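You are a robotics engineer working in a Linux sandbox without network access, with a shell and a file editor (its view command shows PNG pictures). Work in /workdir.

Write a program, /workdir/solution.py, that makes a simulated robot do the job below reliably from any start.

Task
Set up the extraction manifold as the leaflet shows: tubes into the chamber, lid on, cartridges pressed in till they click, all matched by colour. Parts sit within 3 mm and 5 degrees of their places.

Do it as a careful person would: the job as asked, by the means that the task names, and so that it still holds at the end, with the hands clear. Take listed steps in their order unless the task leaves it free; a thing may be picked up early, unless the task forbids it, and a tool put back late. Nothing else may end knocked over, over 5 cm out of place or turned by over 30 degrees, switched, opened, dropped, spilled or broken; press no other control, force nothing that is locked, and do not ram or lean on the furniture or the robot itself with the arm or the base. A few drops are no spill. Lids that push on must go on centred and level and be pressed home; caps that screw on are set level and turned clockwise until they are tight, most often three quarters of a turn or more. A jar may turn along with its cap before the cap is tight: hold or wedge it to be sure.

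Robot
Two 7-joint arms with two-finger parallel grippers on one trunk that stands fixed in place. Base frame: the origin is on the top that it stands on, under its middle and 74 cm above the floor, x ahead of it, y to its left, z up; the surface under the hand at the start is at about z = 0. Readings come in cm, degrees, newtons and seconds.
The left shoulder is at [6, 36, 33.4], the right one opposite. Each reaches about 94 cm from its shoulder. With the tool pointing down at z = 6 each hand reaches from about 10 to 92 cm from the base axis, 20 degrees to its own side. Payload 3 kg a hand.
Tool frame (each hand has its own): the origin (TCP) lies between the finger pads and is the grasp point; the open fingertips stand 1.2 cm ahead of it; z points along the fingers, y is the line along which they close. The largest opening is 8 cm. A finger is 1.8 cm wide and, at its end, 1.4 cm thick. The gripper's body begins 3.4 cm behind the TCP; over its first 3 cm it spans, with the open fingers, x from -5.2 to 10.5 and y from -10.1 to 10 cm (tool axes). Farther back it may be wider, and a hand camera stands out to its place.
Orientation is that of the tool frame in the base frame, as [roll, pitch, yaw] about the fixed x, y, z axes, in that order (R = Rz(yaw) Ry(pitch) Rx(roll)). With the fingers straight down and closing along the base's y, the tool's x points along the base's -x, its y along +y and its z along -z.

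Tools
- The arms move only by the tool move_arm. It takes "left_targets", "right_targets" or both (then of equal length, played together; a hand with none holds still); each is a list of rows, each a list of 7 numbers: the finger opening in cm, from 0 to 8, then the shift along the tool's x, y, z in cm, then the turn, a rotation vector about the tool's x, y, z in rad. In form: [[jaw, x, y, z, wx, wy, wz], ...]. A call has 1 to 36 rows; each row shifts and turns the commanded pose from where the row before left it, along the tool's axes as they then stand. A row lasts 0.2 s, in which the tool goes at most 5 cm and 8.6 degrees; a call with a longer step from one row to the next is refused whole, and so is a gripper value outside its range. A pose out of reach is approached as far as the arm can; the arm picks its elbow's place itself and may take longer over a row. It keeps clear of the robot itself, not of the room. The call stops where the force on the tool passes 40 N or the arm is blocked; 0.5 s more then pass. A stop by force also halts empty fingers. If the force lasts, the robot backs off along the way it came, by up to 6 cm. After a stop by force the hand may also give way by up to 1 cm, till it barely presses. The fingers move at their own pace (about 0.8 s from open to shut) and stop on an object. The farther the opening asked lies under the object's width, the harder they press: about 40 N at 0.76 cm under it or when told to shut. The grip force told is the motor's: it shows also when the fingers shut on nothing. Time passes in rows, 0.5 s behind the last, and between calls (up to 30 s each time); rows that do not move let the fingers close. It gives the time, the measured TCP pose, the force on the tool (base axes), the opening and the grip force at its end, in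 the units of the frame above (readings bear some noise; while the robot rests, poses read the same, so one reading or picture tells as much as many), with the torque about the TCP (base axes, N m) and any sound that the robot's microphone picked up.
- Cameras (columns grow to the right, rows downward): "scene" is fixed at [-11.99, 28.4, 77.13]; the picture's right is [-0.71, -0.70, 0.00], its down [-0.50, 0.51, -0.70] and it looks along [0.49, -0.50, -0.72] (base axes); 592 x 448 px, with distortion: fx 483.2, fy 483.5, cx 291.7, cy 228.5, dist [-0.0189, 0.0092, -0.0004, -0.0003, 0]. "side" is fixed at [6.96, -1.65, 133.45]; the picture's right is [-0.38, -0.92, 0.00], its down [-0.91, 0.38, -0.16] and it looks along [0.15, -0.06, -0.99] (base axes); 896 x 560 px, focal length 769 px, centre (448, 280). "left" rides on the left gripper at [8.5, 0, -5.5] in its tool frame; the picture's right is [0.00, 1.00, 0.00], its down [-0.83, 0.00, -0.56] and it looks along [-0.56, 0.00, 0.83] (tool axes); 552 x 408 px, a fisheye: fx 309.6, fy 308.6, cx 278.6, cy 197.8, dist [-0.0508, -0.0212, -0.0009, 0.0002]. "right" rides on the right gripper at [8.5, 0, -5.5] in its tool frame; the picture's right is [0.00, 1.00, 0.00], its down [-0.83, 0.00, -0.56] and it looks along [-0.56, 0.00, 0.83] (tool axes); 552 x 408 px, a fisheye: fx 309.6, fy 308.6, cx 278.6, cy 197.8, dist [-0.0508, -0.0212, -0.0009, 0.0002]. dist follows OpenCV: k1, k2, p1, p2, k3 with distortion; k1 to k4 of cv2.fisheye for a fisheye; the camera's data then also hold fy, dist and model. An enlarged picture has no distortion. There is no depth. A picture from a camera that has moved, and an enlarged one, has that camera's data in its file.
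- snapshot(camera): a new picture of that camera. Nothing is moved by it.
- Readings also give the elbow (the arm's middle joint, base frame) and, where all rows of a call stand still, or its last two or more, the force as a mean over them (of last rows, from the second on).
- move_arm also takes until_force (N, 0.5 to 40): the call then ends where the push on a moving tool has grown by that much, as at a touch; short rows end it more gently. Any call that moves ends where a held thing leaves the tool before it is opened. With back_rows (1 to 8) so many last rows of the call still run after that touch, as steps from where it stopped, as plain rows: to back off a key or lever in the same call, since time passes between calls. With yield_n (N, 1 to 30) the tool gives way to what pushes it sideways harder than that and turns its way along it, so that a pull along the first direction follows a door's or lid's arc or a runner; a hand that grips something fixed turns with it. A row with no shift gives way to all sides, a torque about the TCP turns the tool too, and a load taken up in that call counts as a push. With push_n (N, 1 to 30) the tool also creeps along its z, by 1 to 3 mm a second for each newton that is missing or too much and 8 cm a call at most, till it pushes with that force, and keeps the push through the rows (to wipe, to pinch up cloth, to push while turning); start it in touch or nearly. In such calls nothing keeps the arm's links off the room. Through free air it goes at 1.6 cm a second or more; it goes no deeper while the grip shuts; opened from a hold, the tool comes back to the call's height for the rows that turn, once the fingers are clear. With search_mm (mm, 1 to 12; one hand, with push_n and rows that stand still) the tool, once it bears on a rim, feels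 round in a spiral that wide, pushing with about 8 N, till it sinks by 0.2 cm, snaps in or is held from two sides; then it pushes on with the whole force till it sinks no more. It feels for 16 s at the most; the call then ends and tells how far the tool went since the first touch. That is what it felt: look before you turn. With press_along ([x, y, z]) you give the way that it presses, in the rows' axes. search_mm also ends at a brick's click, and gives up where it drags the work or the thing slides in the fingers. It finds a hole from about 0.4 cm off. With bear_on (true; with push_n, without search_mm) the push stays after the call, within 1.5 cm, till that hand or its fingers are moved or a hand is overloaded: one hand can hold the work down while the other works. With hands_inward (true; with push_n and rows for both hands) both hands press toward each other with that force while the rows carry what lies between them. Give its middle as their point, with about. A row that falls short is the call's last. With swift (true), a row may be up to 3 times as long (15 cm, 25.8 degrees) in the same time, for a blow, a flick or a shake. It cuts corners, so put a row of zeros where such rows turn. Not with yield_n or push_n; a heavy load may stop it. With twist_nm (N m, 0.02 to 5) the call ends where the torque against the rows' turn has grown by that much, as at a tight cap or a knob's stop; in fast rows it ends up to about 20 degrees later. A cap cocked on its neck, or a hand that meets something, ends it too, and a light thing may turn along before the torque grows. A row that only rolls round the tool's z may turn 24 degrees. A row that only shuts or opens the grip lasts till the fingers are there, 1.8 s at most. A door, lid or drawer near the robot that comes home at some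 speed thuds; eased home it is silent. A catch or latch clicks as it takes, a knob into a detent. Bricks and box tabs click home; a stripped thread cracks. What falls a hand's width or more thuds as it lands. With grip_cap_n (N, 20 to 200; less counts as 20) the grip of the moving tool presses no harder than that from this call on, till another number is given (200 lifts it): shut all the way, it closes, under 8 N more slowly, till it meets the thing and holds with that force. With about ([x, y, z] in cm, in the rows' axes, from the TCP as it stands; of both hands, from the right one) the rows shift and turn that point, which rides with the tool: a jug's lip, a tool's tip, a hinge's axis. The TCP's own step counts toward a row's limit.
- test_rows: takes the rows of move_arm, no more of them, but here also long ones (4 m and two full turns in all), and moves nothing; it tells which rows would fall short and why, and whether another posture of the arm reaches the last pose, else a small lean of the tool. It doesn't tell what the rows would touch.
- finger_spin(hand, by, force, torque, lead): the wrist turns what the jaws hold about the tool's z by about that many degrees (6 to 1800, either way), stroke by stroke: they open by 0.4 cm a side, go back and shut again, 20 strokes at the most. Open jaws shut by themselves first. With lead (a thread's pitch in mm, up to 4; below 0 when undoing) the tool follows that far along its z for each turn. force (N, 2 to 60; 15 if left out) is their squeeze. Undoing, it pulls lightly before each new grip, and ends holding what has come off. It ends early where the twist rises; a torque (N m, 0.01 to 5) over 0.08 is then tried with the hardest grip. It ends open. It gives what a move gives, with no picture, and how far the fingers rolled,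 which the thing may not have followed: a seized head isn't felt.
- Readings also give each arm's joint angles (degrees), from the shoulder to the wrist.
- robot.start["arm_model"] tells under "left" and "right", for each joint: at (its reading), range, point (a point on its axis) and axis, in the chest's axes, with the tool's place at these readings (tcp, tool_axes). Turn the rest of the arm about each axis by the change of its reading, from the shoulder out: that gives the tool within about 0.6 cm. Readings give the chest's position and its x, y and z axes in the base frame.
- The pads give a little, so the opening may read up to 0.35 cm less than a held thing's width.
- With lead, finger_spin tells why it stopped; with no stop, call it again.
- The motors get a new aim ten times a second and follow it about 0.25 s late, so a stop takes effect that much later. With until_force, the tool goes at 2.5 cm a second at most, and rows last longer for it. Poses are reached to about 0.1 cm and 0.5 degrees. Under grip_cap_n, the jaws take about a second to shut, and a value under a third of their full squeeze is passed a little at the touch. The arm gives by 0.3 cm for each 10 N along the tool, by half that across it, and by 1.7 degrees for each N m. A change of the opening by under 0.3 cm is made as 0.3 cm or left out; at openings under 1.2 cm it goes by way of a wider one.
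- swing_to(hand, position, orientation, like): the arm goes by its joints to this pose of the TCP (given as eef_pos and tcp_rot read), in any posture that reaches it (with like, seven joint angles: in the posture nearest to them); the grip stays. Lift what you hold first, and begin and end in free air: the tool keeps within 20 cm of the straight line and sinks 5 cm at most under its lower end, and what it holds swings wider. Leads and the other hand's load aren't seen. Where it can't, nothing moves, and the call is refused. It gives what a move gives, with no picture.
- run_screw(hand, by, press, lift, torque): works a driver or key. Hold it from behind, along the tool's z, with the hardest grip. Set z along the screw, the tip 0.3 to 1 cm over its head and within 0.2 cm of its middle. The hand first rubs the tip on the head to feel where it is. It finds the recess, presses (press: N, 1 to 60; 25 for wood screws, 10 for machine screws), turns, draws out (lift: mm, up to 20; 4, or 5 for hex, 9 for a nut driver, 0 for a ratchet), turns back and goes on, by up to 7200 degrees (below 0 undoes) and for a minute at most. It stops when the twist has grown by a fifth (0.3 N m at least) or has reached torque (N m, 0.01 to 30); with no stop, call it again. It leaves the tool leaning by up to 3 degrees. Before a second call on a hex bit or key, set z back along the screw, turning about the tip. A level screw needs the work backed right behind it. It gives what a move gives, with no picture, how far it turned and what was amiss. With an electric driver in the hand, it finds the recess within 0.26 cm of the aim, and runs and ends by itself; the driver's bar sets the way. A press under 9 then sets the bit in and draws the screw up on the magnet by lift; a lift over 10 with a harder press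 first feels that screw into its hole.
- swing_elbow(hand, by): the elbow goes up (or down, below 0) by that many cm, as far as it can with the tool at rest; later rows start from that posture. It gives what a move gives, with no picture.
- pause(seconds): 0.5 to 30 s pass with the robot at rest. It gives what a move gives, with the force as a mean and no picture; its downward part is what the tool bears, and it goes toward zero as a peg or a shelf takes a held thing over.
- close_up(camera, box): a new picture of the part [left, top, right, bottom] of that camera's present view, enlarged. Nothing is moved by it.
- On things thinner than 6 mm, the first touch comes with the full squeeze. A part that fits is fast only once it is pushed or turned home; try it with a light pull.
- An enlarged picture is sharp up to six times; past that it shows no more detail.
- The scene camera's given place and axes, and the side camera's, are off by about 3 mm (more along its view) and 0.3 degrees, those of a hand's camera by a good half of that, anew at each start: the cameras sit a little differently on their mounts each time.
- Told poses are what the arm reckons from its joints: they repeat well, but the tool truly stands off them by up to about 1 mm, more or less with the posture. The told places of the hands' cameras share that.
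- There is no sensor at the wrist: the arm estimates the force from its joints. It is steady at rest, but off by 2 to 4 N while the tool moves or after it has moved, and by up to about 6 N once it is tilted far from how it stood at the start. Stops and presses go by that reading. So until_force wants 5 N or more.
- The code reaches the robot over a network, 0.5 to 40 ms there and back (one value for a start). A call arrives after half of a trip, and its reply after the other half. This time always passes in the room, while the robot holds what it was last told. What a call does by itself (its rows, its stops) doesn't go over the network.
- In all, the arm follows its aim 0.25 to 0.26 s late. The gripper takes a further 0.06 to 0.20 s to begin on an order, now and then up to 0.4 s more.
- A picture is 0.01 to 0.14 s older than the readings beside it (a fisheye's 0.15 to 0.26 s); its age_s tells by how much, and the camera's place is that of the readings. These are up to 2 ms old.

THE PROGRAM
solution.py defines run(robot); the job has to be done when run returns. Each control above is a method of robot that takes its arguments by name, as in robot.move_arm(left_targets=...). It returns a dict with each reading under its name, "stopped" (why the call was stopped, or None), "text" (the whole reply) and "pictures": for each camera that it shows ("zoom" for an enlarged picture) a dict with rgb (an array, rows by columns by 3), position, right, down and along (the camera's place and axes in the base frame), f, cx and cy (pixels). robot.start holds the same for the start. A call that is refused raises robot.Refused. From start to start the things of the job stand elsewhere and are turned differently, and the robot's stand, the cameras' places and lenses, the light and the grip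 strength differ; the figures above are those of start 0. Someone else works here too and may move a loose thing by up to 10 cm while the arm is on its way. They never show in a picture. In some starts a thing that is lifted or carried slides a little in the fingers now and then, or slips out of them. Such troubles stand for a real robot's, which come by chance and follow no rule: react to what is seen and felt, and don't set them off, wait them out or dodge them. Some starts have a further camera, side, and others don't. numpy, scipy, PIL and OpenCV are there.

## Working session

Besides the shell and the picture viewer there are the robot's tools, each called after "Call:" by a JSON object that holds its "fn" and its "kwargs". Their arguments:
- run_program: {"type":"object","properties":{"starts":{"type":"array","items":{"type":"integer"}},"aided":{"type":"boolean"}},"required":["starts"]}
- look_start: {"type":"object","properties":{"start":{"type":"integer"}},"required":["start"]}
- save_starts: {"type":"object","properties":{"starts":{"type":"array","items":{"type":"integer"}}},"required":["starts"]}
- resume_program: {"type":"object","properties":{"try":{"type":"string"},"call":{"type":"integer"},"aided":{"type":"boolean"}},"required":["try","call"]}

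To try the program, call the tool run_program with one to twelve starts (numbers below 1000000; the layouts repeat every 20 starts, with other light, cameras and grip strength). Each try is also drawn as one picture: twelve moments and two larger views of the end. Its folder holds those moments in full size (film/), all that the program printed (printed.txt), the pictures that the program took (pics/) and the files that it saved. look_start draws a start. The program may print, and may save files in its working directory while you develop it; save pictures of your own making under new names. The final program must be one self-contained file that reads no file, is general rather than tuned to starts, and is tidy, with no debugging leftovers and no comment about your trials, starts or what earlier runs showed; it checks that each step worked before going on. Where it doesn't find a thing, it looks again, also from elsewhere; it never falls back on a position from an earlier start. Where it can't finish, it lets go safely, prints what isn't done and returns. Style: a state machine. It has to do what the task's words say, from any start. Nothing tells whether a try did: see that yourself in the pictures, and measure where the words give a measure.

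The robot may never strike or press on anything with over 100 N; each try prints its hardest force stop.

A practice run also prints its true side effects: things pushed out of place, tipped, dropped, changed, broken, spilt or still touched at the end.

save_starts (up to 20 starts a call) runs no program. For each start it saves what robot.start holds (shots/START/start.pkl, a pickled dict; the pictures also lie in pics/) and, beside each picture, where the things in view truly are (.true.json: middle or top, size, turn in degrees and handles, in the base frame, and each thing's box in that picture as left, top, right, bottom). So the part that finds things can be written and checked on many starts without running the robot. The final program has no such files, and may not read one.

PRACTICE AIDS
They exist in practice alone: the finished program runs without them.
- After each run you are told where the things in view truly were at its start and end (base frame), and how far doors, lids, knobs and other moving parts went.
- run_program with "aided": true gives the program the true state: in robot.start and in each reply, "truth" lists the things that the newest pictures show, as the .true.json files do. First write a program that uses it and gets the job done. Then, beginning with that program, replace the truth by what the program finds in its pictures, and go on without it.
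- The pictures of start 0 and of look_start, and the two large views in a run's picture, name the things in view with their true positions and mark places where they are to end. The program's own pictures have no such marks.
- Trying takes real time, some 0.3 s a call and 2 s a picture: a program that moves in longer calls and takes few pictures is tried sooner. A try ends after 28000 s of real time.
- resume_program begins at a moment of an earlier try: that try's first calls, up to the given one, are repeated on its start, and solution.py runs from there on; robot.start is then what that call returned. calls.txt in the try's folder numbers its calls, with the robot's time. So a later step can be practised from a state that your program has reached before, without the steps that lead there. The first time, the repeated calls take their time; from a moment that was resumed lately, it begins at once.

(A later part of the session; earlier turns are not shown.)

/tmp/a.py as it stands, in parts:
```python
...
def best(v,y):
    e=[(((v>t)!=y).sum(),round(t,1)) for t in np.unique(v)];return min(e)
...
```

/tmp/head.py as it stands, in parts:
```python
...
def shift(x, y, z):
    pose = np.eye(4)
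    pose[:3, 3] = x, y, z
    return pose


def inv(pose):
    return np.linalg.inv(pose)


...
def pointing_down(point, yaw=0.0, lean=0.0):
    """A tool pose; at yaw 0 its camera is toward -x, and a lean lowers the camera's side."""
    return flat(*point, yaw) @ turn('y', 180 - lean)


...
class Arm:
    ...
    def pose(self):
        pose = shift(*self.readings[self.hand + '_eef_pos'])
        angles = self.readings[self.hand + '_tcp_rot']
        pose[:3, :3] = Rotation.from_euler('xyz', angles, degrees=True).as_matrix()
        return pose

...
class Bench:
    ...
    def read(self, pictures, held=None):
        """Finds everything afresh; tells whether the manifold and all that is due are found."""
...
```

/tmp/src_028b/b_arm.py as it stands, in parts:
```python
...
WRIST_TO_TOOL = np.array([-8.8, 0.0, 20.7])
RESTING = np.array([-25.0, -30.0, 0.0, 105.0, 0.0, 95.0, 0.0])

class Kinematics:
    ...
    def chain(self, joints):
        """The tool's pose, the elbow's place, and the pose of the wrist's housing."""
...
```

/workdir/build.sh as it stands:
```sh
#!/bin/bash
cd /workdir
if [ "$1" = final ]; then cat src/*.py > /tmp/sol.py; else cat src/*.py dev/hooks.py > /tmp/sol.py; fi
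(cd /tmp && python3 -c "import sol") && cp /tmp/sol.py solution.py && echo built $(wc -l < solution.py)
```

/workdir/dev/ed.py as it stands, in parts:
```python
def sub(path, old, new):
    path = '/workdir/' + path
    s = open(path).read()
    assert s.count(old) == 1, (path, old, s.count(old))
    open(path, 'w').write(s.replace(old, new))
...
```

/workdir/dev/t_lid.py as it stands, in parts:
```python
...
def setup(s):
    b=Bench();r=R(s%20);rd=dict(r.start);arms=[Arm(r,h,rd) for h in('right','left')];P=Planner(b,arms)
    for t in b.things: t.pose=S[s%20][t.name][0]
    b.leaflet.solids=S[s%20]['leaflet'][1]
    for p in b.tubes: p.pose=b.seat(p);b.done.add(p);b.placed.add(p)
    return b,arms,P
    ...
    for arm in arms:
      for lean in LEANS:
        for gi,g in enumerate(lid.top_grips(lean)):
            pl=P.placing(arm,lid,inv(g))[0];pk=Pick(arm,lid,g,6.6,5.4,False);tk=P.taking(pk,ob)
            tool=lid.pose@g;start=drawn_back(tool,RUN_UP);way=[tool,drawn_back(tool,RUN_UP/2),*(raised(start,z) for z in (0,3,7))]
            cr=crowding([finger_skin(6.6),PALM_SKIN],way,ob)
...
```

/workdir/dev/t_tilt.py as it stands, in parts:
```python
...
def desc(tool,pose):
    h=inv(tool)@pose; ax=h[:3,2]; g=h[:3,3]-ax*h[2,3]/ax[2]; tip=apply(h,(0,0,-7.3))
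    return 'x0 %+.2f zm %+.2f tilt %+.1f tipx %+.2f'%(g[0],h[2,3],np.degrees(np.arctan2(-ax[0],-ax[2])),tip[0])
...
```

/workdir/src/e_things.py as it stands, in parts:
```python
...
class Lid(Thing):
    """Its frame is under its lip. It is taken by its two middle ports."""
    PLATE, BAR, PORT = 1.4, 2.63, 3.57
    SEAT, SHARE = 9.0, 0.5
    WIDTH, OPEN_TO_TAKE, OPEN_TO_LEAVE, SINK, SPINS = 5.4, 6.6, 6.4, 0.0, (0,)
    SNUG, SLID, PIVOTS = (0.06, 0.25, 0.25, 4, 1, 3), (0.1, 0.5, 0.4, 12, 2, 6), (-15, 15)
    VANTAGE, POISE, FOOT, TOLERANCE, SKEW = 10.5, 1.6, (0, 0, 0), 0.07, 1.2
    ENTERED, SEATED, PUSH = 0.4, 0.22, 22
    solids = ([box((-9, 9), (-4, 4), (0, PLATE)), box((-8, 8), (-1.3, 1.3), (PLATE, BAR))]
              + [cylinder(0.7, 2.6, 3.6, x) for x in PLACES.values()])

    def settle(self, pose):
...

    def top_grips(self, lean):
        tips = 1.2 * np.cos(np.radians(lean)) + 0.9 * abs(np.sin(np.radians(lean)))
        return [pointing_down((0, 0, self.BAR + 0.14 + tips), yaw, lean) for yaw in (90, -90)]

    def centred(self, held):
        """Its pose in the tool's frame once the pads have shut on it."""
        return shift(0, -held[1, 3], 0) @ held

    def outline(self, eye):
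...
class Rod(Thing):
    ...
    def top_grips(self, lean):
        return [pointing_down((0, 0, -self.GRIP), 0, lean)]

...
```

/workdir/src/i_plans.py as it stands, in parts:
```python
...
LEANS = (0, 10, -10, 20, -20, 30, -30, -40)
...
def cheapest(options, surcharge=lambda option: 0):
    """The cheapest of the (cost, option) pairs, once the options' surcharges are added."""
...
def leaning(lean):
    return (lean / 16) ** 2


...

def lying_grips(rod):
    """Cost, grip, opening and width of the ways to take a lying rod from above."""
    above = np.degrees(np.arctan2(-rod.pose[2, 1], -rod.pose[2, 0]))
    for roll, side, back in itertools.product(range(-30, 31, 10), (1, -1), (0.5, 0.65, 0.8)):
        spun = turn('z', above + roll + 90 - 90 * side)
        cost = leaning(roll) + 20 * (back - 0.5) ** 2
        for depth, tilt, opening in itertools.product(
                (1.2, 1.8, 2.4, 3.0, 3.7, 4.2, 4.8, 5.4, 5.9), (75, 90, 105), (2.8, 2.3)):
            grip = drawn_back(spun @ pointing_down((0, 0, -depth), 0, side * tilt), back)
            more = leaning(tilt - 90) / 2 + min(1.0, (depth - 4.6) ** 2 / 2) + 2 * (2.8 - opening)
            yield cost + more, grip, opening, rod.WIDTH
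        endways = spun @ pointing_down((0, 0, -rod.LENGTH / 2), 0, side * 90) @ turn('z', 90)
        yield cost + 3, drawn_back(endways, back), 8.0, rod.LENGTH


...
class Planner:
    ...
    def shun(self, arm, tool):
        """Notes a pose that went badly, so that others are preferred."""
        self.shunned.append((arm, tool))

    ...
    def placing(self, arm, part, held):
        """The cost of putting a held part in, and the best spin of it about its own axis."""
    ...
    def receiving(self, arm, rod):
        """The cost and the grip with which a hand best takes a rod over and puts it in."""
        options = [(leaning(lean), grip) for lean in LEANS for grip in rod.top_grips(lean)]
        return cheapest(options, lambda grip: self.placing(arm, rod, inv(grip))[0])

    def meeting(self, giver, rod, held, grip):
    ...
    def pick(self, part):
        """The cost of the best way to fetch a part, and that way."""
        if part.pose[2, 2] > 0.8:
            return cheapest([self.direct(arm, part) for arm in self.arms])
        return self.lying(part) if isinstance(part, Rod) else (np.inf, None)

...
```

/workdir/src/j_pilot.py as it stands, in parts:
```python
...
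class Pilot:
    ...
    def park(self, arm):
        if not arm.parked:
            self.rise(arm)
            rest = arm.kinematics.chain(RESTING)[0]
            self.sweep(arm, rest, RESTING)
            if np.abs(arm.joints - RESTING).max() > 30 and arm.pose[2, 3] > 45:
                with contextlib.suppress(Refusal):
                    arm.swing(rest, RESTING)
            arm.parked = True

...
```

```bash
cd /workdir; export OMP_NUM_THREADS=1 OPENBLAS_NUM_THREADS=1; cat dev/ed.py; grep -n "top_grips\|centred\|RESTING" src/*.py dev/hooks.py; python3 - <<'E'
exec(open('/workdir/dev/ed.py').read())
sub('src/b_arm.py', "RESTING = np.array([-25.0, -30.0, 0.0, 105.0, 0.0, 95.0, 0.0])",
 "# At rest the shoulder is turned inward, which lets the other hand reach past its housing.\nRESTING = np.array([19.0, -36.0, -26.0, 104.0, -18.0, 98.0, 17.0])")
sub('src/j_pilot.py', "if np.abs(arm.joints - RESTING).max() > 30 and arm.pose[2, 3] > 45:", "if np.abs(arm.joints - RESTING).max() > 12 and arm.pose[2, 3] > 45:")
sub('src/e_things.py', '"""Its frame is under its lip. It is taken by its two middle ports."""', '"""Its frame is under its lip. It is taken by two ports, the middle ones if they can be."""')
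sub('src/e_things.py', """        return [pointing_down((0, 0, self.BAR + 0.14 + tips), yaw, lean) for yaw in (90, -90)]
""", """        return [(abs(x), pointing_down((x, 0, self.BAR + 0.14 + tips), yaw, lean))
                for x in (0, -self.PITCH, self.PITCH) for yaw in (90, -90)]
""")
sub('src/e_things.py', "    PLATE, BAR, PORT = 1.4, 2.63, 3.57\n", "    PLATE, BAR, PORT, PITCH = 1.4, 2.63, 3.57, 4.0\n")
sub('src/e_things.py', "        return shift(0, -held[1, 3], 0) @ held\n", "        return shift(0, self.PITCH * round(held[1, 3] / self.PITCH) - held[1, 3], 0) @ held\n")
sub('src/e_things.py', """    def top_grips(self, lean):
        tips =""", """    def top_grips(self, lean):
        \"\"\"Cost and grip of the ways to take it from above.\"\"\"
        tips =""")
sub('src/e_things.py', """    def top_grips(self, lean):
        return [pointing_down((0, 0, -self.GRIP), 0, lean)]""", """    def top_grips(self, lean):
        \"\"\"Cost and grip of the ways to take it from above.\"\"\"
        return [(0.0, pointing_down((0, 0, -self.GRIP), 0, lean))]""")
sub('src/i_plans.py', """        for lean in LEANS:
            for grip in part.top_grips(lean) if leaning(lean) < best[0] else ():
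                cost = leaning(lean) + 0.3 * arm.parked + self.placing(arm, part, inv(grip))[0]
""", """        for cost, grip in upright_grips(part):
            if cost < best[0]:
                cost += 0.3 * arm.parked + self.placing(arm, part, inv(grip))[0]
""")
sub('src/i_plans.py', """        options = [(leaning(lean), grip) for lean in LEANS for grip in rod.top_grips(lean)]
        return cheapest(options, lambda grip: self.placing(arm, rod, inv(grip))[0])
""", """        return cheapest(upright_grips(rod), lambda grip: self.placing(arm, rod, inv(grip))[0])
""")
sub('src/i_plans.py', '''def lying_grips(rod):''', '''def upright_grips(part):
    """Cost and grip of the ways to hold a part from the top, at all leans of the hand."""
    return [(cost + leaning(lean), grip) for lean in LEANS for cost, grip in part.top_grips(lean)]


def lying_grips(rod):''')
E
cat > /tmp/x.py <<'E'
import sys;sys.path.insert(0,'/workdir/dev')
from t_lid import *
b,arms,P=setup(11)
print(arms[0].kinematics.chain(RESTING)[:2],arms[1].kinematics.chain(RESTING)[:2])
for s in range(20):
    b,arms,P=setup(s);o=[]
    for i in range(3):
        t=time.time();c,p=P.pick(b.lid);o.append(f'{desc(p)} x{p.grip[0,3]:.0f} {c:.1f} ({time.time()-t:.0f}s)');P.shun(p.arm,b.lid.pose@p.grip)
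    print(s,b.lid.pose[:2,3].round(),*o,sep=' | ')
E
python3 /tmp/x.py
```

```text
def sub(path, old, new):
    path = '/workdir/' + path
    s = open(path).read()
    assert s.count(old) == 1, (path, old, s.count(old))
    open(path, 'w').write(s.replace(old, new))
def between(path, first, last, new):
    path = '/workdir/' + path
    s = open(path).read()
    i = s.index(first); j = len(s) if last is None else s.index(last, i)
    open(path, 'w').write(s[:i] + new + s[j:])
src/b_arm.py:7:RESTING = np.array([-25.0, -30.0, 0.0, 105.0, 0.0, 95.0, 0.0])
src/e_things.py:145:    def top_grips(self, lean):
src/e_things.py:149:    def centred(self, held):
src/e_things.py:172:    def top_grips(self, lean):
src/e_things.py:175:    def centred(self, held):
src/g_hands.py:147:        self.held = self.taken = part.centred(held) if width == part.WIDTH else held
src/i_plans.py:150:            for grip in part.top_grips(lean) if leaning(lean) < best[0] else ():
src/i_plans.py:162:        options = [(leaning(lean), grip) for lean in LEANS for grip in rod.top_grips(lean)]
src/j_pilot.py:45:            rest = arm.kinematics.chain(RESTING)[0]
src/j_pilot.py:46:            self.sweep(arm, rest, RESTING)
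src/j_pilot.py:47:            if np.abs(arm.joints - RESTING).max() > 30 and arm.pose[2, 3] > 45:
src/j_pilot.py:49:                    arm.swing(rest, RESTING)
(array([[ -0.889,   0.424,   0.175,  40.781],
       [  0.419,   0.906,  -0.062, -52.737],
       [ -0.185,   0.018,  -0.983,  64.283],
       [  0.   ,   0.   ,   0.   ,   1.   ]]), array([ -4.713, -43.514,  63.323])) (array([[-0.889, -0.424,  0.175, 40.781],
       [-0.419,  0.906,  0.062, 52.737],
       [-0.185, -0.018, -0.983, 64.283],
       [ 0.   ,  0.   ,  0.   ,  1.   ]]), array([-4.713, 43.514, 63.323]))
0 | [ 29. -33.] | l-10 x0 2.0 (0s) | l0 x0 3.7 (0s) | l-10 x4 6.8 (1s)
1 | [ 28. -19.] | l10 x0 0.8 (0s) | l-10 x0 3.3 (0s) | l10 x-4 4.6 (0s)
2 | [ 24. -29.] | l0 x0 2.0 (0s) | l10 x4 5.5 (0s) | l0 x-4 5.9 (1s)
3 | [ 23. -22.] | l0 x0 1.1 (0s) | l-10 x0 4.0 (0s) | l0 x-4 4.6 (0s)
4 | [ 23. -31.] | l0 x0 3.0 (0s) | l0 x-4 7.0 (0s) | l0 x4 7.3 (0s)
5 | [ 29. -15.] | l0 x0 0.3 (0s) | l-10 x0 1.8 (0s) | r0 x0 4.1 (0s)
6 | [ 24. -26.] | l0 x0 0.8 (0s) | l-20 x0 3.5 (0s) | l0 x-4 4.5 (0s)
7 | [ 23. -26.] | l0 x0 1.9 (0s) | l0 x4 6.1 (1s) | l-10 x-4 6.4 (1s)
8 | [ 28. -20.] | l0 x0 0.5 (0s) | l-10 x0 2.2 (1s) | l0 x-4 4.3 (1s)
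9 | [ 23. -29.] | l0 x0 2.0 (0s) | l0 x-4 5.5 (0s) | l0 x4 7.5 (1s)
10 | [ 27. -30.] | l-10 x0 1.6 (0s) | l0 x-4 5.1 (1s) | l0 x0 5.9 (1s)
11 | [ 25. -38.] | l0 x0 3.0 (0s) | l0 x-4 6.3 (0s) | l0 x0 8.5 (1s)
12 | [ 24. -26.] | l0 x0 2.0 (0s) | l0 x-4 5.1 (0s) | l0 x4 5.8 (1s)
13 | [ 23. -20.] | l0 x0 0.6 (0s) | l-10 x0 2.7 (1s) | l0 x-4 4.3 (1s)
14 | [ 22. -25.] | l0 x-4 4.6 (0s) | l0 x0 5.5 (0s) | l-10 x-4 7.9 (1s)
15 | [ 23. -15.] | l0 x0 2.6 (0s) | l10 x4 5.0 (1s) | l-10 x0 5.1 (1s)
16 | [ 23. -31.] | l0 x0 2.2 (0s) | l0 x4 5.5 (0s) | l0 x0 7.7 (1s)
17 | [ 27. -27.] | l-10 x0 1.4 (0s) | l0 x0 2.5 (0s) | l0 x-4 4.8 (1s)
18 | [ 25. -26.] | l-10 x0 1.6 (0s) | l0 x-4 4.5 (0s) | l0 x4 5.9 (1s)
19 | [ 23. -20.] | l-10 x0 1.3 (0s) | l0 x0 3.2 (0s) | l0 x4 5.2 (1s)
```

```bash
cd /workdir; python3 - <<'E'
exec(open('/workdir/dev/ed.py').read())
sub('src/e_things.py', "return [(abs(x), pointing_down(", "return [(6.0 * (x != 0), pointing_down(")
E
cat > dev/offgrip.py <<'E'


# ---- practice only: the lid is taken off its middle
_tg = Lid.top_grips
Lid.top_grips = lambda self, lean: [(6 - c, g) for c, g in _tg(self, lean)]
E
./build.sh; cat dev/offgrip.py >> solution.py; python3 -c "import ast;ast.parse(open('solution.py').read());print('ok')"; awk 'length>100' src/*.py
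```

```text
built 2057
ok
```

Call:
{"fn": "run_program", "kwargs": {"starts": [151,14,7,2], "aided": true}}

```text
start 151: the program ran to its end; ended at 648 s after 405 calls; force stops 0; side effects: none; picture: runs/041_start151/film.png
truly, at the start (base frame, cm): manifold chamber middle [22.5, -8.8, 4.8], turned -160.0 degrees; collection tube middle [23.4, 17.9, 4.6], turned -94.0 degrees; collection tube middle [23.2, 13.5, 4.6], turned -94.0 degrees; collection tube middle [22.9, 9.2, 4.6], turned -94.0 degrees; collection tube middle [22.6, 4.8, 4.6], turned -94.0 degrees; manifold lid middle [24.9, -37.9, 2.6], turned -99.0 degrees; extraction cartridge middle [32.7, -32.5, 4.7], turned -99.0 degrees; extraction cartridge middle [32.0, -36.8, 4.7], turned -99.0 degrees; extraction cartridge middle [31.3, -41.1, 4.7], turned -99.0 degrees; extraction cartridge middle [30.6, -45.5, 4.7], turned -99.0 degrees; manifold leaflet middle [57.7, -16.1, 13.3], turned -90.0 degrees; lens wipe box middle [59.0, -61.0, 3.5], turned -97.0 degrees; cartridge holder middle [26.5, -38.1, 1.0], turned -99.0 degrees; collection tube holder middle [23.0, 11.3, 1.7], turned -94.0 degrees
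truly, at the end (base frame, cm): manifold chamber middle [22.5, -8.8, 4.8], turned -160.0 degrees; collection tube middle [22.2, -8.8, 4.8], turned -88.0 degrees; collection tube middle [29.7, -6.1, 4.8], turned -118.0 degrees; collection tube middle [18.5, -10.3, 4.8], turned 3.0 degrees; collection tube middle [26.0, -7.5, 4.8], turned -90.0 degrees; manifold lid middle [24.1, -8.1, 10.8], turned -160.0 degrees; extraction cartridge middle [18.5, -10.2, 15.4], turned -92.0 degrees; extraction cartridge middle [22.3, -8.8, 15.4], turned -99.0 degrees; extraction cartridge middle [26.0, -7.5, 15.4], turned -137.0 degrees; extraction cartridge middle [29.8, -6.1, 15.4], turned -92.0 degrees
The manifold is set up.

start 14: the program ran to its end; ended at 766 s after 480 calls; force stops 0; side effects: none; picture: runs/041_start14/film.png
truly, at the start (base frame, cm): manifold chamber middle [27.9, -3.2, 4.8], turned 162.0 degrees; collection tube middle [32.8, 31.4, 4.6], turned -123.0 degrees; collection tube middle [30.5, 27.7, 4.6], turned -123.0 degrees; collection tube middle [28.1, 24.0, 4.6], turned -123.0 degrees; collection tube middle [25.7, 20.3, 4.6], turned -123.0 degrees; manifold lid middle [22.2, -24.6, 2.6], turned -85.0 degrees; extraction cartridge middle [28.4, -17.5, 4.7], turned -85.0 degrees; extraction cartridge middle [28.8, -21.9, 4.7], turned -85.0 degrees; extraction cartridge middle [29.1, -26.3, 4.7], turned -85.0 degrees; extraction cartridge middle [29.5, -30.6, 4.7], turned -85.0 degrees; manifold leaflet middle [55.8, -2.7, 13.3], turned -90.0 degrees; collection tube holder middle [29.3, 25.8, 1.7], turned -123.0 degrees; cartridge holder middle [23.8, -24.5, 1.0], turned -85.0 degrees
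truly, at the end (base frame, cm): manifold chamber middle [28.0, -3.2, 4.8], turned 162.0 degrees; collection tube middle [27.7, -3.1, 4.8], turned -96.0 degrees; collection tube middle [35.3, -5.7, 4.8], turned -141.0 degrees; collection tube middle [23.9, -1.9, 4.8], turned -155.0 degrees; collection tube middle [31.5, -4.4, 4.8], turned -96.0 degrees; manifold lid middle [29.5, -3.7, 10.8], turned 162.0 degrees; extraction cartridge middle [23.9, -1.9, 15.4], turned -101.0 degrees; extraction cartridge middle [27.7, -3.1, 15.4], turned -52.0 degrees; extraction cartridge middle [31.4, -4.4, 15.4], turned -86.0 degrees; extraction cartridge middle [35.2, -5.7, 15.4], turned -59.0 degrees
The manifold is set up.

start 7: the program ran to its end; ended at 832 s after 506 calls; force stops 0; side effects: none; picture: runs/041_start7/film.png
truly, at the start (base frame, cm): manifold chamber middle [25.7, -0.6, 4.8], turned -155.0 degrees; collection tube middle [31.8, 33.1, 4.6], turned -119.0 degrees; collection tube middle [29.7, 29.3, 4.6], turned -119.0 degrees; collection tube middle [27.6, 25.4, 4.6], turned -119.0 degrees; collection tube middle [25.4, 21.6, 4.6], turned -119.0 degrees; manifold lid middle [22.7, -26.0, 2.6], turned -73.0 degrees; extraction cartridge middle [27.3, -17.7, 4.7], turned -73.0 degrees; extraction cartridge middle [28.6, -21.9, 4.7], turned -73.0 degrees; extraction cartridge middle [31.7, -28.8, 1.6], turned -87.0 degrees; extraction cartridge middle [31.1, -30.3, 4.7], turned -73.0 degrees; manifold leaflet middle [54.0, -3.4, 13.3], turned -90.0 degrees; collection tube holder middle [28.6, 27.4, 1.7], turned -119.0 degrees; label tape roll middle [59.0, 49.0, 1.0], turned -90.0 degrees; cartridge holder middle [24.2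, -25.5, 1.0], turned -73.0 degrees; lens wipe box middle [59.0, -51.0, 3.5], turned -97.0 degrees
truly, at the end (base frame, cm): manifold chamber middle [25.8, -0.6, 4.8], turned -155.0 degrees; collection tube middle [25.6, -0.7, 4.8], turned -168.0 degrees; collection tube middle [32.8, 2.7, 4.8], turned -69.0 degrees; collection tube middle [21.9, -2.4, 4.8], turned -109.0 degrees; collection tube middle [29.2, 0.9, 4.8], turned -169.0 degrees; manifold lid middle [27.3, 0.2, 10.8], turned -155.0 degrees; extraction cartridge middle [21.9, -2.4, 15.4], turned -84.0 degrees; extraction cartridge middle [25.5, -0.7, 15.4], turned -53.0 degrees; extraction cartridge middle [29.1, 1.1, 15.4], turned -177.0 degrees; extraction cartridge middle [32.7, 2.7, 15.4], turned -118.0 degrees
The manifold is set up.

start 2: the program ran to its end; ended at 752 s after 450 calls; force stops 0; side effects: none; picture: runs/041_start2/film.png
truly, at the start (base frame, cm): manifold chamber middle [29.7, 0.4, 4.8], turned -153.0 degrees; collection tube middle [32.7, 33.0, 4.6], turned -100.0 degrees; collection tube middle [31.9, 28.7, 4.6], turned -100.0 degrees; collection tube middle [31.2, 24.3, 4.6], turned -100.0 degrees; collection tube middle [30.4, 20.0, 4.6], turned -100.0 degrees; manifold lid middle [24.2, -29.4, 2.6], turned 81.0 degrees; extraction cartridge middle [31.9, -14.9, 1.4], turned -175.0 degrees; extraction cartridge middle [32.0, -23.3, 4.7], turned -91.0 degrees; extraction cartridge middle [32.0, -27.7, 4.7], turned -91.0 degrees; extraction cartridge middle [32.8, -33.7, 1.6], turned 103.0 degrees; manifold leaflet middle [55.4, 7.7, 13.3], turned -89.0 degrees; label tape roll middle [59.0, 49.0, 1.0], turned -90.0 degrees; lens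 wipe box middle [59.0, -51.0, 3.5], turned -97.0 degrees; collection tube holder middle [31.6, 26.5, 1.7], turned -100.0 degrees
truly, at the end (base frame, cm): manifold chamber middle [29.7, 0.4, 4.8], turned -153.0 degrees; collection tube middle [29.5, 0.3, 4.8], turned -44.0 degrees; collection tube middle [36.6, 4.0, 4.8], turned -74.0 degrees; collection tube middle [25.9, -1.5, 4.8], turned -104.0 degrees; collection tube middle [33.0, 2.2, 4.8], turned -72.0 degrees; manifold lid middle [31.2, 1.2, 10.8], turned -153.0 degrees; extraction cartridge middle [25.8, -1.5, 15.4], turned 49.0 degrees; extraction cartridge middle [29.4, 0.3, 15.4], turned -85.0 degrees; extraction cartridge middle [32.9, 2.1, 15.4], turned -104.0 degrees; extraction cartridge middle [36.5, 4.0, 15.4], turned 175.0 degrees
The manifold is set up.
```

```bash
cd /workdir; python3 dev/sum.py 041 | grep -v "low:" | cut -c1-200; for s in 151 14 7 2; do echo "#### $s"; awk '/== FETCH lid/{p=1} /== INSPECT .* cartridge/{if(p)exit} p' runs/041_start$s/log.txt | grep -E "fit|height|inhand|==|until_force': (6|22)" | cut -c1-170 | tail -16; done; grep -c "swing_to" runs/041_start*/log.txt;  grep -h "swing_to" runs/041_start14/log.txt | sed 's/{.*}//' | cut -c1-150 | head
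```

```text
## 041_start14
PREPARE SWING SWING SURVEY SWING 
 yt#38: i SWING (r t0 d0.4 o3.2) f a n g WITHDRAW c 
 gt#76: i (r t0 d0.4 o3.2) f a n g WITHDRAW c 
 bt#109: i (r t0 d0.4 o3.2) f a n g WITHDRAW c 
 rt#146: i (r t0 d0.4 o3.2) f a n g WITHDRAW c 
 l#180: i [short L488 0.3/0] SWING (l t0 d-4.0 o6.6) f a n g WITHDRAW c 
 bc#218: i (l t0 d1.4 o3.2) f a F P LIFT_OFF a F P snap P g WITHDRAW c 
 yc#310: i (l t0 d1.4 o3.2) f a F P snap P g WITHDRAW c 
 gc#386: i (l t0 d1.4 o3.2) f a F P snap P g WITHDRAW c 
 rc#430: i (l t0 d1.4 o3.2) f a F P P snap P g WITHDRAW c FINISH SWING
## 041_start151
PREPARE SWING SURVEY SWING 
 yt#37: i (l t-10 d0.4 o3.2) f a n g WITHDRAW c 
 rt#70: i SWING (r t0 d0.4 o3.2) f a n g WITHDRAW c 
 gt#105: i (r t-10 d0.4 o3.2) f a n g WITHDRAW c 
 bt#138: i (l t0 d0.4 o3.2) f a n g WITHDRAW c 
 l#173: i (l t0 d-4.0 o6.6) f a n g WITHDRAW c 
 bc#208: i (l t0 d1.4 o3.2) f a F P h0.60 snap P g WITHDRAW c 
 gc#255: i (l t0 d1.4 o3.2) f a F P snap P g WITHDRAW c 
 rc#303: i (r t-20 d1.4 o3.2) f a F P snap P g WITHDRAW c 
 yc#354: i (l t10 d1.4 o3.2) f a F P snap P g WITHDRAW c FINISH SWING
## 041_start2
PREPARE SWING SWING SURVEY SWING 
 yt#38: i SWING (r t-10 d0.4 o3.2) f a n g WITHDRAW c 
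 gt#74: i (r t0 d0.4 o3.2) f a n g WITHDRAW c 
 bt#107: i (r t0 d0.4 o3.2) f a n g WITHDRAW c 
 rt#140: i (r t0 d0.4 o3.2) f a n g WITHDRAW c 
 l#177: i (l t10 d-4.1 o6.6) f a n g WITHDRAW c 
 gc#215: i (l t0 d1.4 o3.2) f a F P P snap P g WITHDRAW c 
 yc#265: i (l t0 d1.4 o3.2) f a F P snap P g WITHDRAW c 
 bc#320: i (l t105 d5.0 o2.8) f HAND_OVER a F P snap P g WITHDRAW c 
 rc#381: i SWING (l t90 d5.9 o2.8) f HAND_OVER a SWING F P P snap P g WITHDRAW c FINISH
## 041_start7
PREPARE SWING SWING SURVEY SWING 
 yt#38: i SWING (r t0 d0.4 o3.2) f a n g WITHDRAW c 
 gt#77: i (r t0 d0.4 o3.2) f a n g WITHDRAW c 
 bt#110: i (r t0 d0.4 o3.2) f a n g WITHDRAW c 
 rt#147: i (r t0 d0.4 o3.2) f a n g WITHDRAW c 
 l#180: i (l t0 d-4.0 o6.6) f a n g WITHDRAW c 
 bc#214: i (l t0 d1.4 o3.2) f a F P snap P g WITHDRAW c 
 rc#258: i (l t0 d1.4 o3.2) f a F P P snap P g WITHDRAW c 
 gc#325: i (l t0 d1.4 o3.2) f a F P h0.74 P P P LIFT_OFF a F P snap P g WITHDRAW c 
 yc#407: i SWING (r t-105 d6.1 o2.8) f HAND_OVER a SWING F P snap P g WITHDRAW c FINISH SWING
#### 151
  inhand x -0.05 z -0.00 turned 1.4
  fit292 chamber p[194] share 0.98 hits 181 moved 0.09/0.1 [24.08 -8.12 -0.03|z 0.001 -0.001 1.00|yaw -159.9] ERR [-0.06  0.07 -0.03] tilt 0.1/0
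  fit293 lid p[198] share 0.96 hits 91 moved 0.00/0.0 [24.05 -8.10 10.55|z 0.002 -0.007 1.00|yaw -160.0] ERR [-0.05  0.09 -0.05] tilt 0.4/1
  inhand x -0.06 z -0.00 turned 1.5
== LOWER lid #198 real 368
  height 1.58
   #199 t330 l  n13 {'until_force': 6} [27.76 -6.74 12.87] F [-0.6, 0.4, -2.4] w 5.35  stopped in row 11 (left hand): the force on the tool changed by as much as was aske
  height -0.03
  height -0.03
   #200 t333 l  n12 {'until_force': 22} [27.8  -6.75 12.82] F [0.1, -0.2, -2.0] w 5.35  stopped in row 9 (left hand): the force on the tool changed by as much as was aske
  height -0.09
== LET_GO lid #200 real 375
== WITHDRAW lid #201 real 376
== CHECK lid #202 real 377
  fit294 lid p[205, 208] share 0.94 hits 243 moved 0.06/0.8 [24.04 -8.10 8.95|z 0.006 -0.013 1.00|yaw -159.8] ERR [-0.05  0.08 -0.05] tilt 0.8/0
== CHOOSE lid #208 real 381
#### 14
  fit297 lid p[205] share 0.93 hits 99 moved 0.00/0.0 [29.53 -3.73 10.70|z 0.004 0.004 1.00|yaw 161.6] ERR [ 0.04 -0.02 -0.  ] tilt 0.3/1
  inhand x -0.04 z -0.02 turned 1.3
  fit298 lid p[208] share 0.92 hits 95 moved 0.00/0.0 [29.62 -3.76 10.64|z 0.003 0.002 1.00|yaw 161.6] ERR [ 0.02 -0.06 -0.06] tilt 0.2/1
  inhand x -0.04 z -0.01 turned 1.1
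== LOWER lid #208 real 363
  height 1.65
   #209 t344 l  n13 {'until_force': 6} [33.45 -5.05 12.95] F [-0.6, 0.1, -1.5] w 5.38  stopped in row 10 (left hand): the force on the tool changed by as much as was aske
  height 0.04
  height 0.04
   #210 t346 l  n13 {'until_force': 22} [33.41 -5.04 12.87] F [-1.4, -1.2, -1.0] w 5.38  stopped in row 10 (left hand): the force on the tool changed by as much as was as
  height -0.03
== LET_GO lid #210 real 370
== WITHDRAW lid #211 real 371
== CHECK lid #212 real 372
  fit299 lid p[215, 218] share 0.91 hits 236 moved 0.10/0.6 [29.65 -3.81 8.95|z 0.001 0.009 1.00|yaw 161.7] ERR [ 0.05  0.01 -0.05] tilt 0.5/0
== CHOOSE lid #218 real 376
#### 7
  inhand x -0.11 z +0.62 turned 3.0
  fit296 chamber p[200] share 0.94 hits 173 moved 0.10/0.2 [27.31 0.09 -0.01|z -0.000 0.002 1.00|yaw -154.9] ERR [ 0.03 -0.04 -0.01] tilt 0.1/0
  fit297 lid p[204] share 0.89 hits 89 moved 0.00/0.0 [27.29 0.14 10.58|z -0.004 -0.004 1.00|yaw -155.0] ERR [-0.02  0.03 -0.12] tilt 0.3/1
  inhand x -0.13 z +0.63 turned 3.1
== LOWER lid #204 real 358
  height 1.59
   #205 t333 l  n13 {'until_force': 6} [23.69 -1.56 13.49] F [-0.3, -0.7, -0.5] w 5.33  stopped in row 10 (left hand): the force on the tool changed by as much as was ask
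  height -0.04
  height -0.04
   #206 t336 l  n12 {'until_force': 22} [23.66 -1.56 13.44] F [0.5, -0.9, -1.7] w 5.33  stopped in row 9 (left hand): the force on the tool changed by as much as was aske
  height -0.09
== LET_GO lid #206 real 364
== WITHDRAW lid #207 real 365
== CHECK lid #208 real 366
  fit298 lid p[211, 214] share 0.95 hits 243 moved 0.06/0.6 [27.30 0.15 8.95|z 0.003 -0.008 1.00|yaw -155.0] ERR [ 0.01  0.03 -0.05] tilt 0.5/0
== CHOOSE lid #214 real 370
#### 2
  fit295 lid p[202] share 0.86 hits 82 moved 0.00/0.0 [31.31 1.15 10.59|z -0.001 -0.003 1.00|yaw -153.3] ERR [ 0.01  0.04 -0.01] tilt 0.2/1
  inhand x -0.07 z +0.01 turned 1.2
  fit296 lid p[205] share 0.85 hits 81 moved 0.00/0.0 [31.23 1.30 10.59|z 0.005 -0.006 1.00|yaw -152.7] ERR [-0.07  0.09 -0.01] tilt 0.5/1
  inhand x -0.08 z +0.01 turned 1.5
== LOWER lid #205 real 362
  height 1.59
   #206 t338 l  n13 {'until_force': 6} [27.66 -0.57 13.06] F [0.6, -0.7, -0.7] w 5.37  stopped in row 11 (left hand): the force on the tool changed by as much as was aske
  height -0.01
  height -0.01
   #207 t340 l  n12 {'until_force': 22} [27.68 -0.61 13.04] F [0.1, -0.3, -1.3] w 5.37  stopped in row 8 (left hand): the force on the tool changed by as much as was aske
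  height -0.03
== LET_GO lid #207 real 368
== WITHDRAW lid #208 real 368
== CHECK lid #209 real 369
  fit297 lid p[212, 215] share 0.94 hits 243 moved 0.05/0.7 [31.21 1.28 8.94|z 0.002 -0.013 1.00|yaw -152.9] ERR [-0.08  0.06 -0.06] tilt 0.8/0
== CHOOSE lid #215 real 373
runs/041_start14/log.txt:6
runs/041_start151/log.txt:4
runs/041_start2/log.txt:6
runs/041_start7/log.txt:7
   #4 t8 r swing_to n0  [ 40.81 -52.74  64.23] F [0.8, 3.6, 2.2] w 8.0 q[19,-36,-26,104,-18,98,17]  
   #6 t14 l swing_to n0  [40.78 52.73 64.26] F [-1.1, -0.3, -0.1] w 8.0 q[19,-36,-26,104,-18,98,17]  
   #23 t40 r swing_to n0  [ 40.78 -52.74  64.28] F [0.5, 0.9, 1.9] w 8.0 q[19,-36,-26,104,-18,98,17]  
   #40 t93 l swing_to n0  [40.79 52.73 64.31] F [-0.3, -0.1, 0.0] w 8.0 q[19,-36,-26,104,-18,98,17]  
   #182 t304 r swing_to n0  [ 40.84 -52.67  64.3 ] F [1.5, 2.3, 1.2] w 8.0 q[19,-36,-26,104,-18,98,17]  
   #480 t766 l swing_to n0  [40.79 52.77 64.25] F [-1.2, -0.7, -1.3] w 7.98 q[19,-36,-26,104,-18,98,17]  
```

```bash
cd /workdir; ./build.sh; python3 -c "import ast;ast.parse(open('solution.py').read());print('ok')"; tail -3 solution.py | cut -c1-80; df -h /workdir | tail -1
```

```text
built 2057
ok
    if 'fall short' in r['text']:
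        _log('  REHEARSE', r['text'][:400]); raise OutOfReach(self, poses[-1])
Arm.rehearse = _hrehearse
/dev/vda        252G  8.6G   73G  11% /
```

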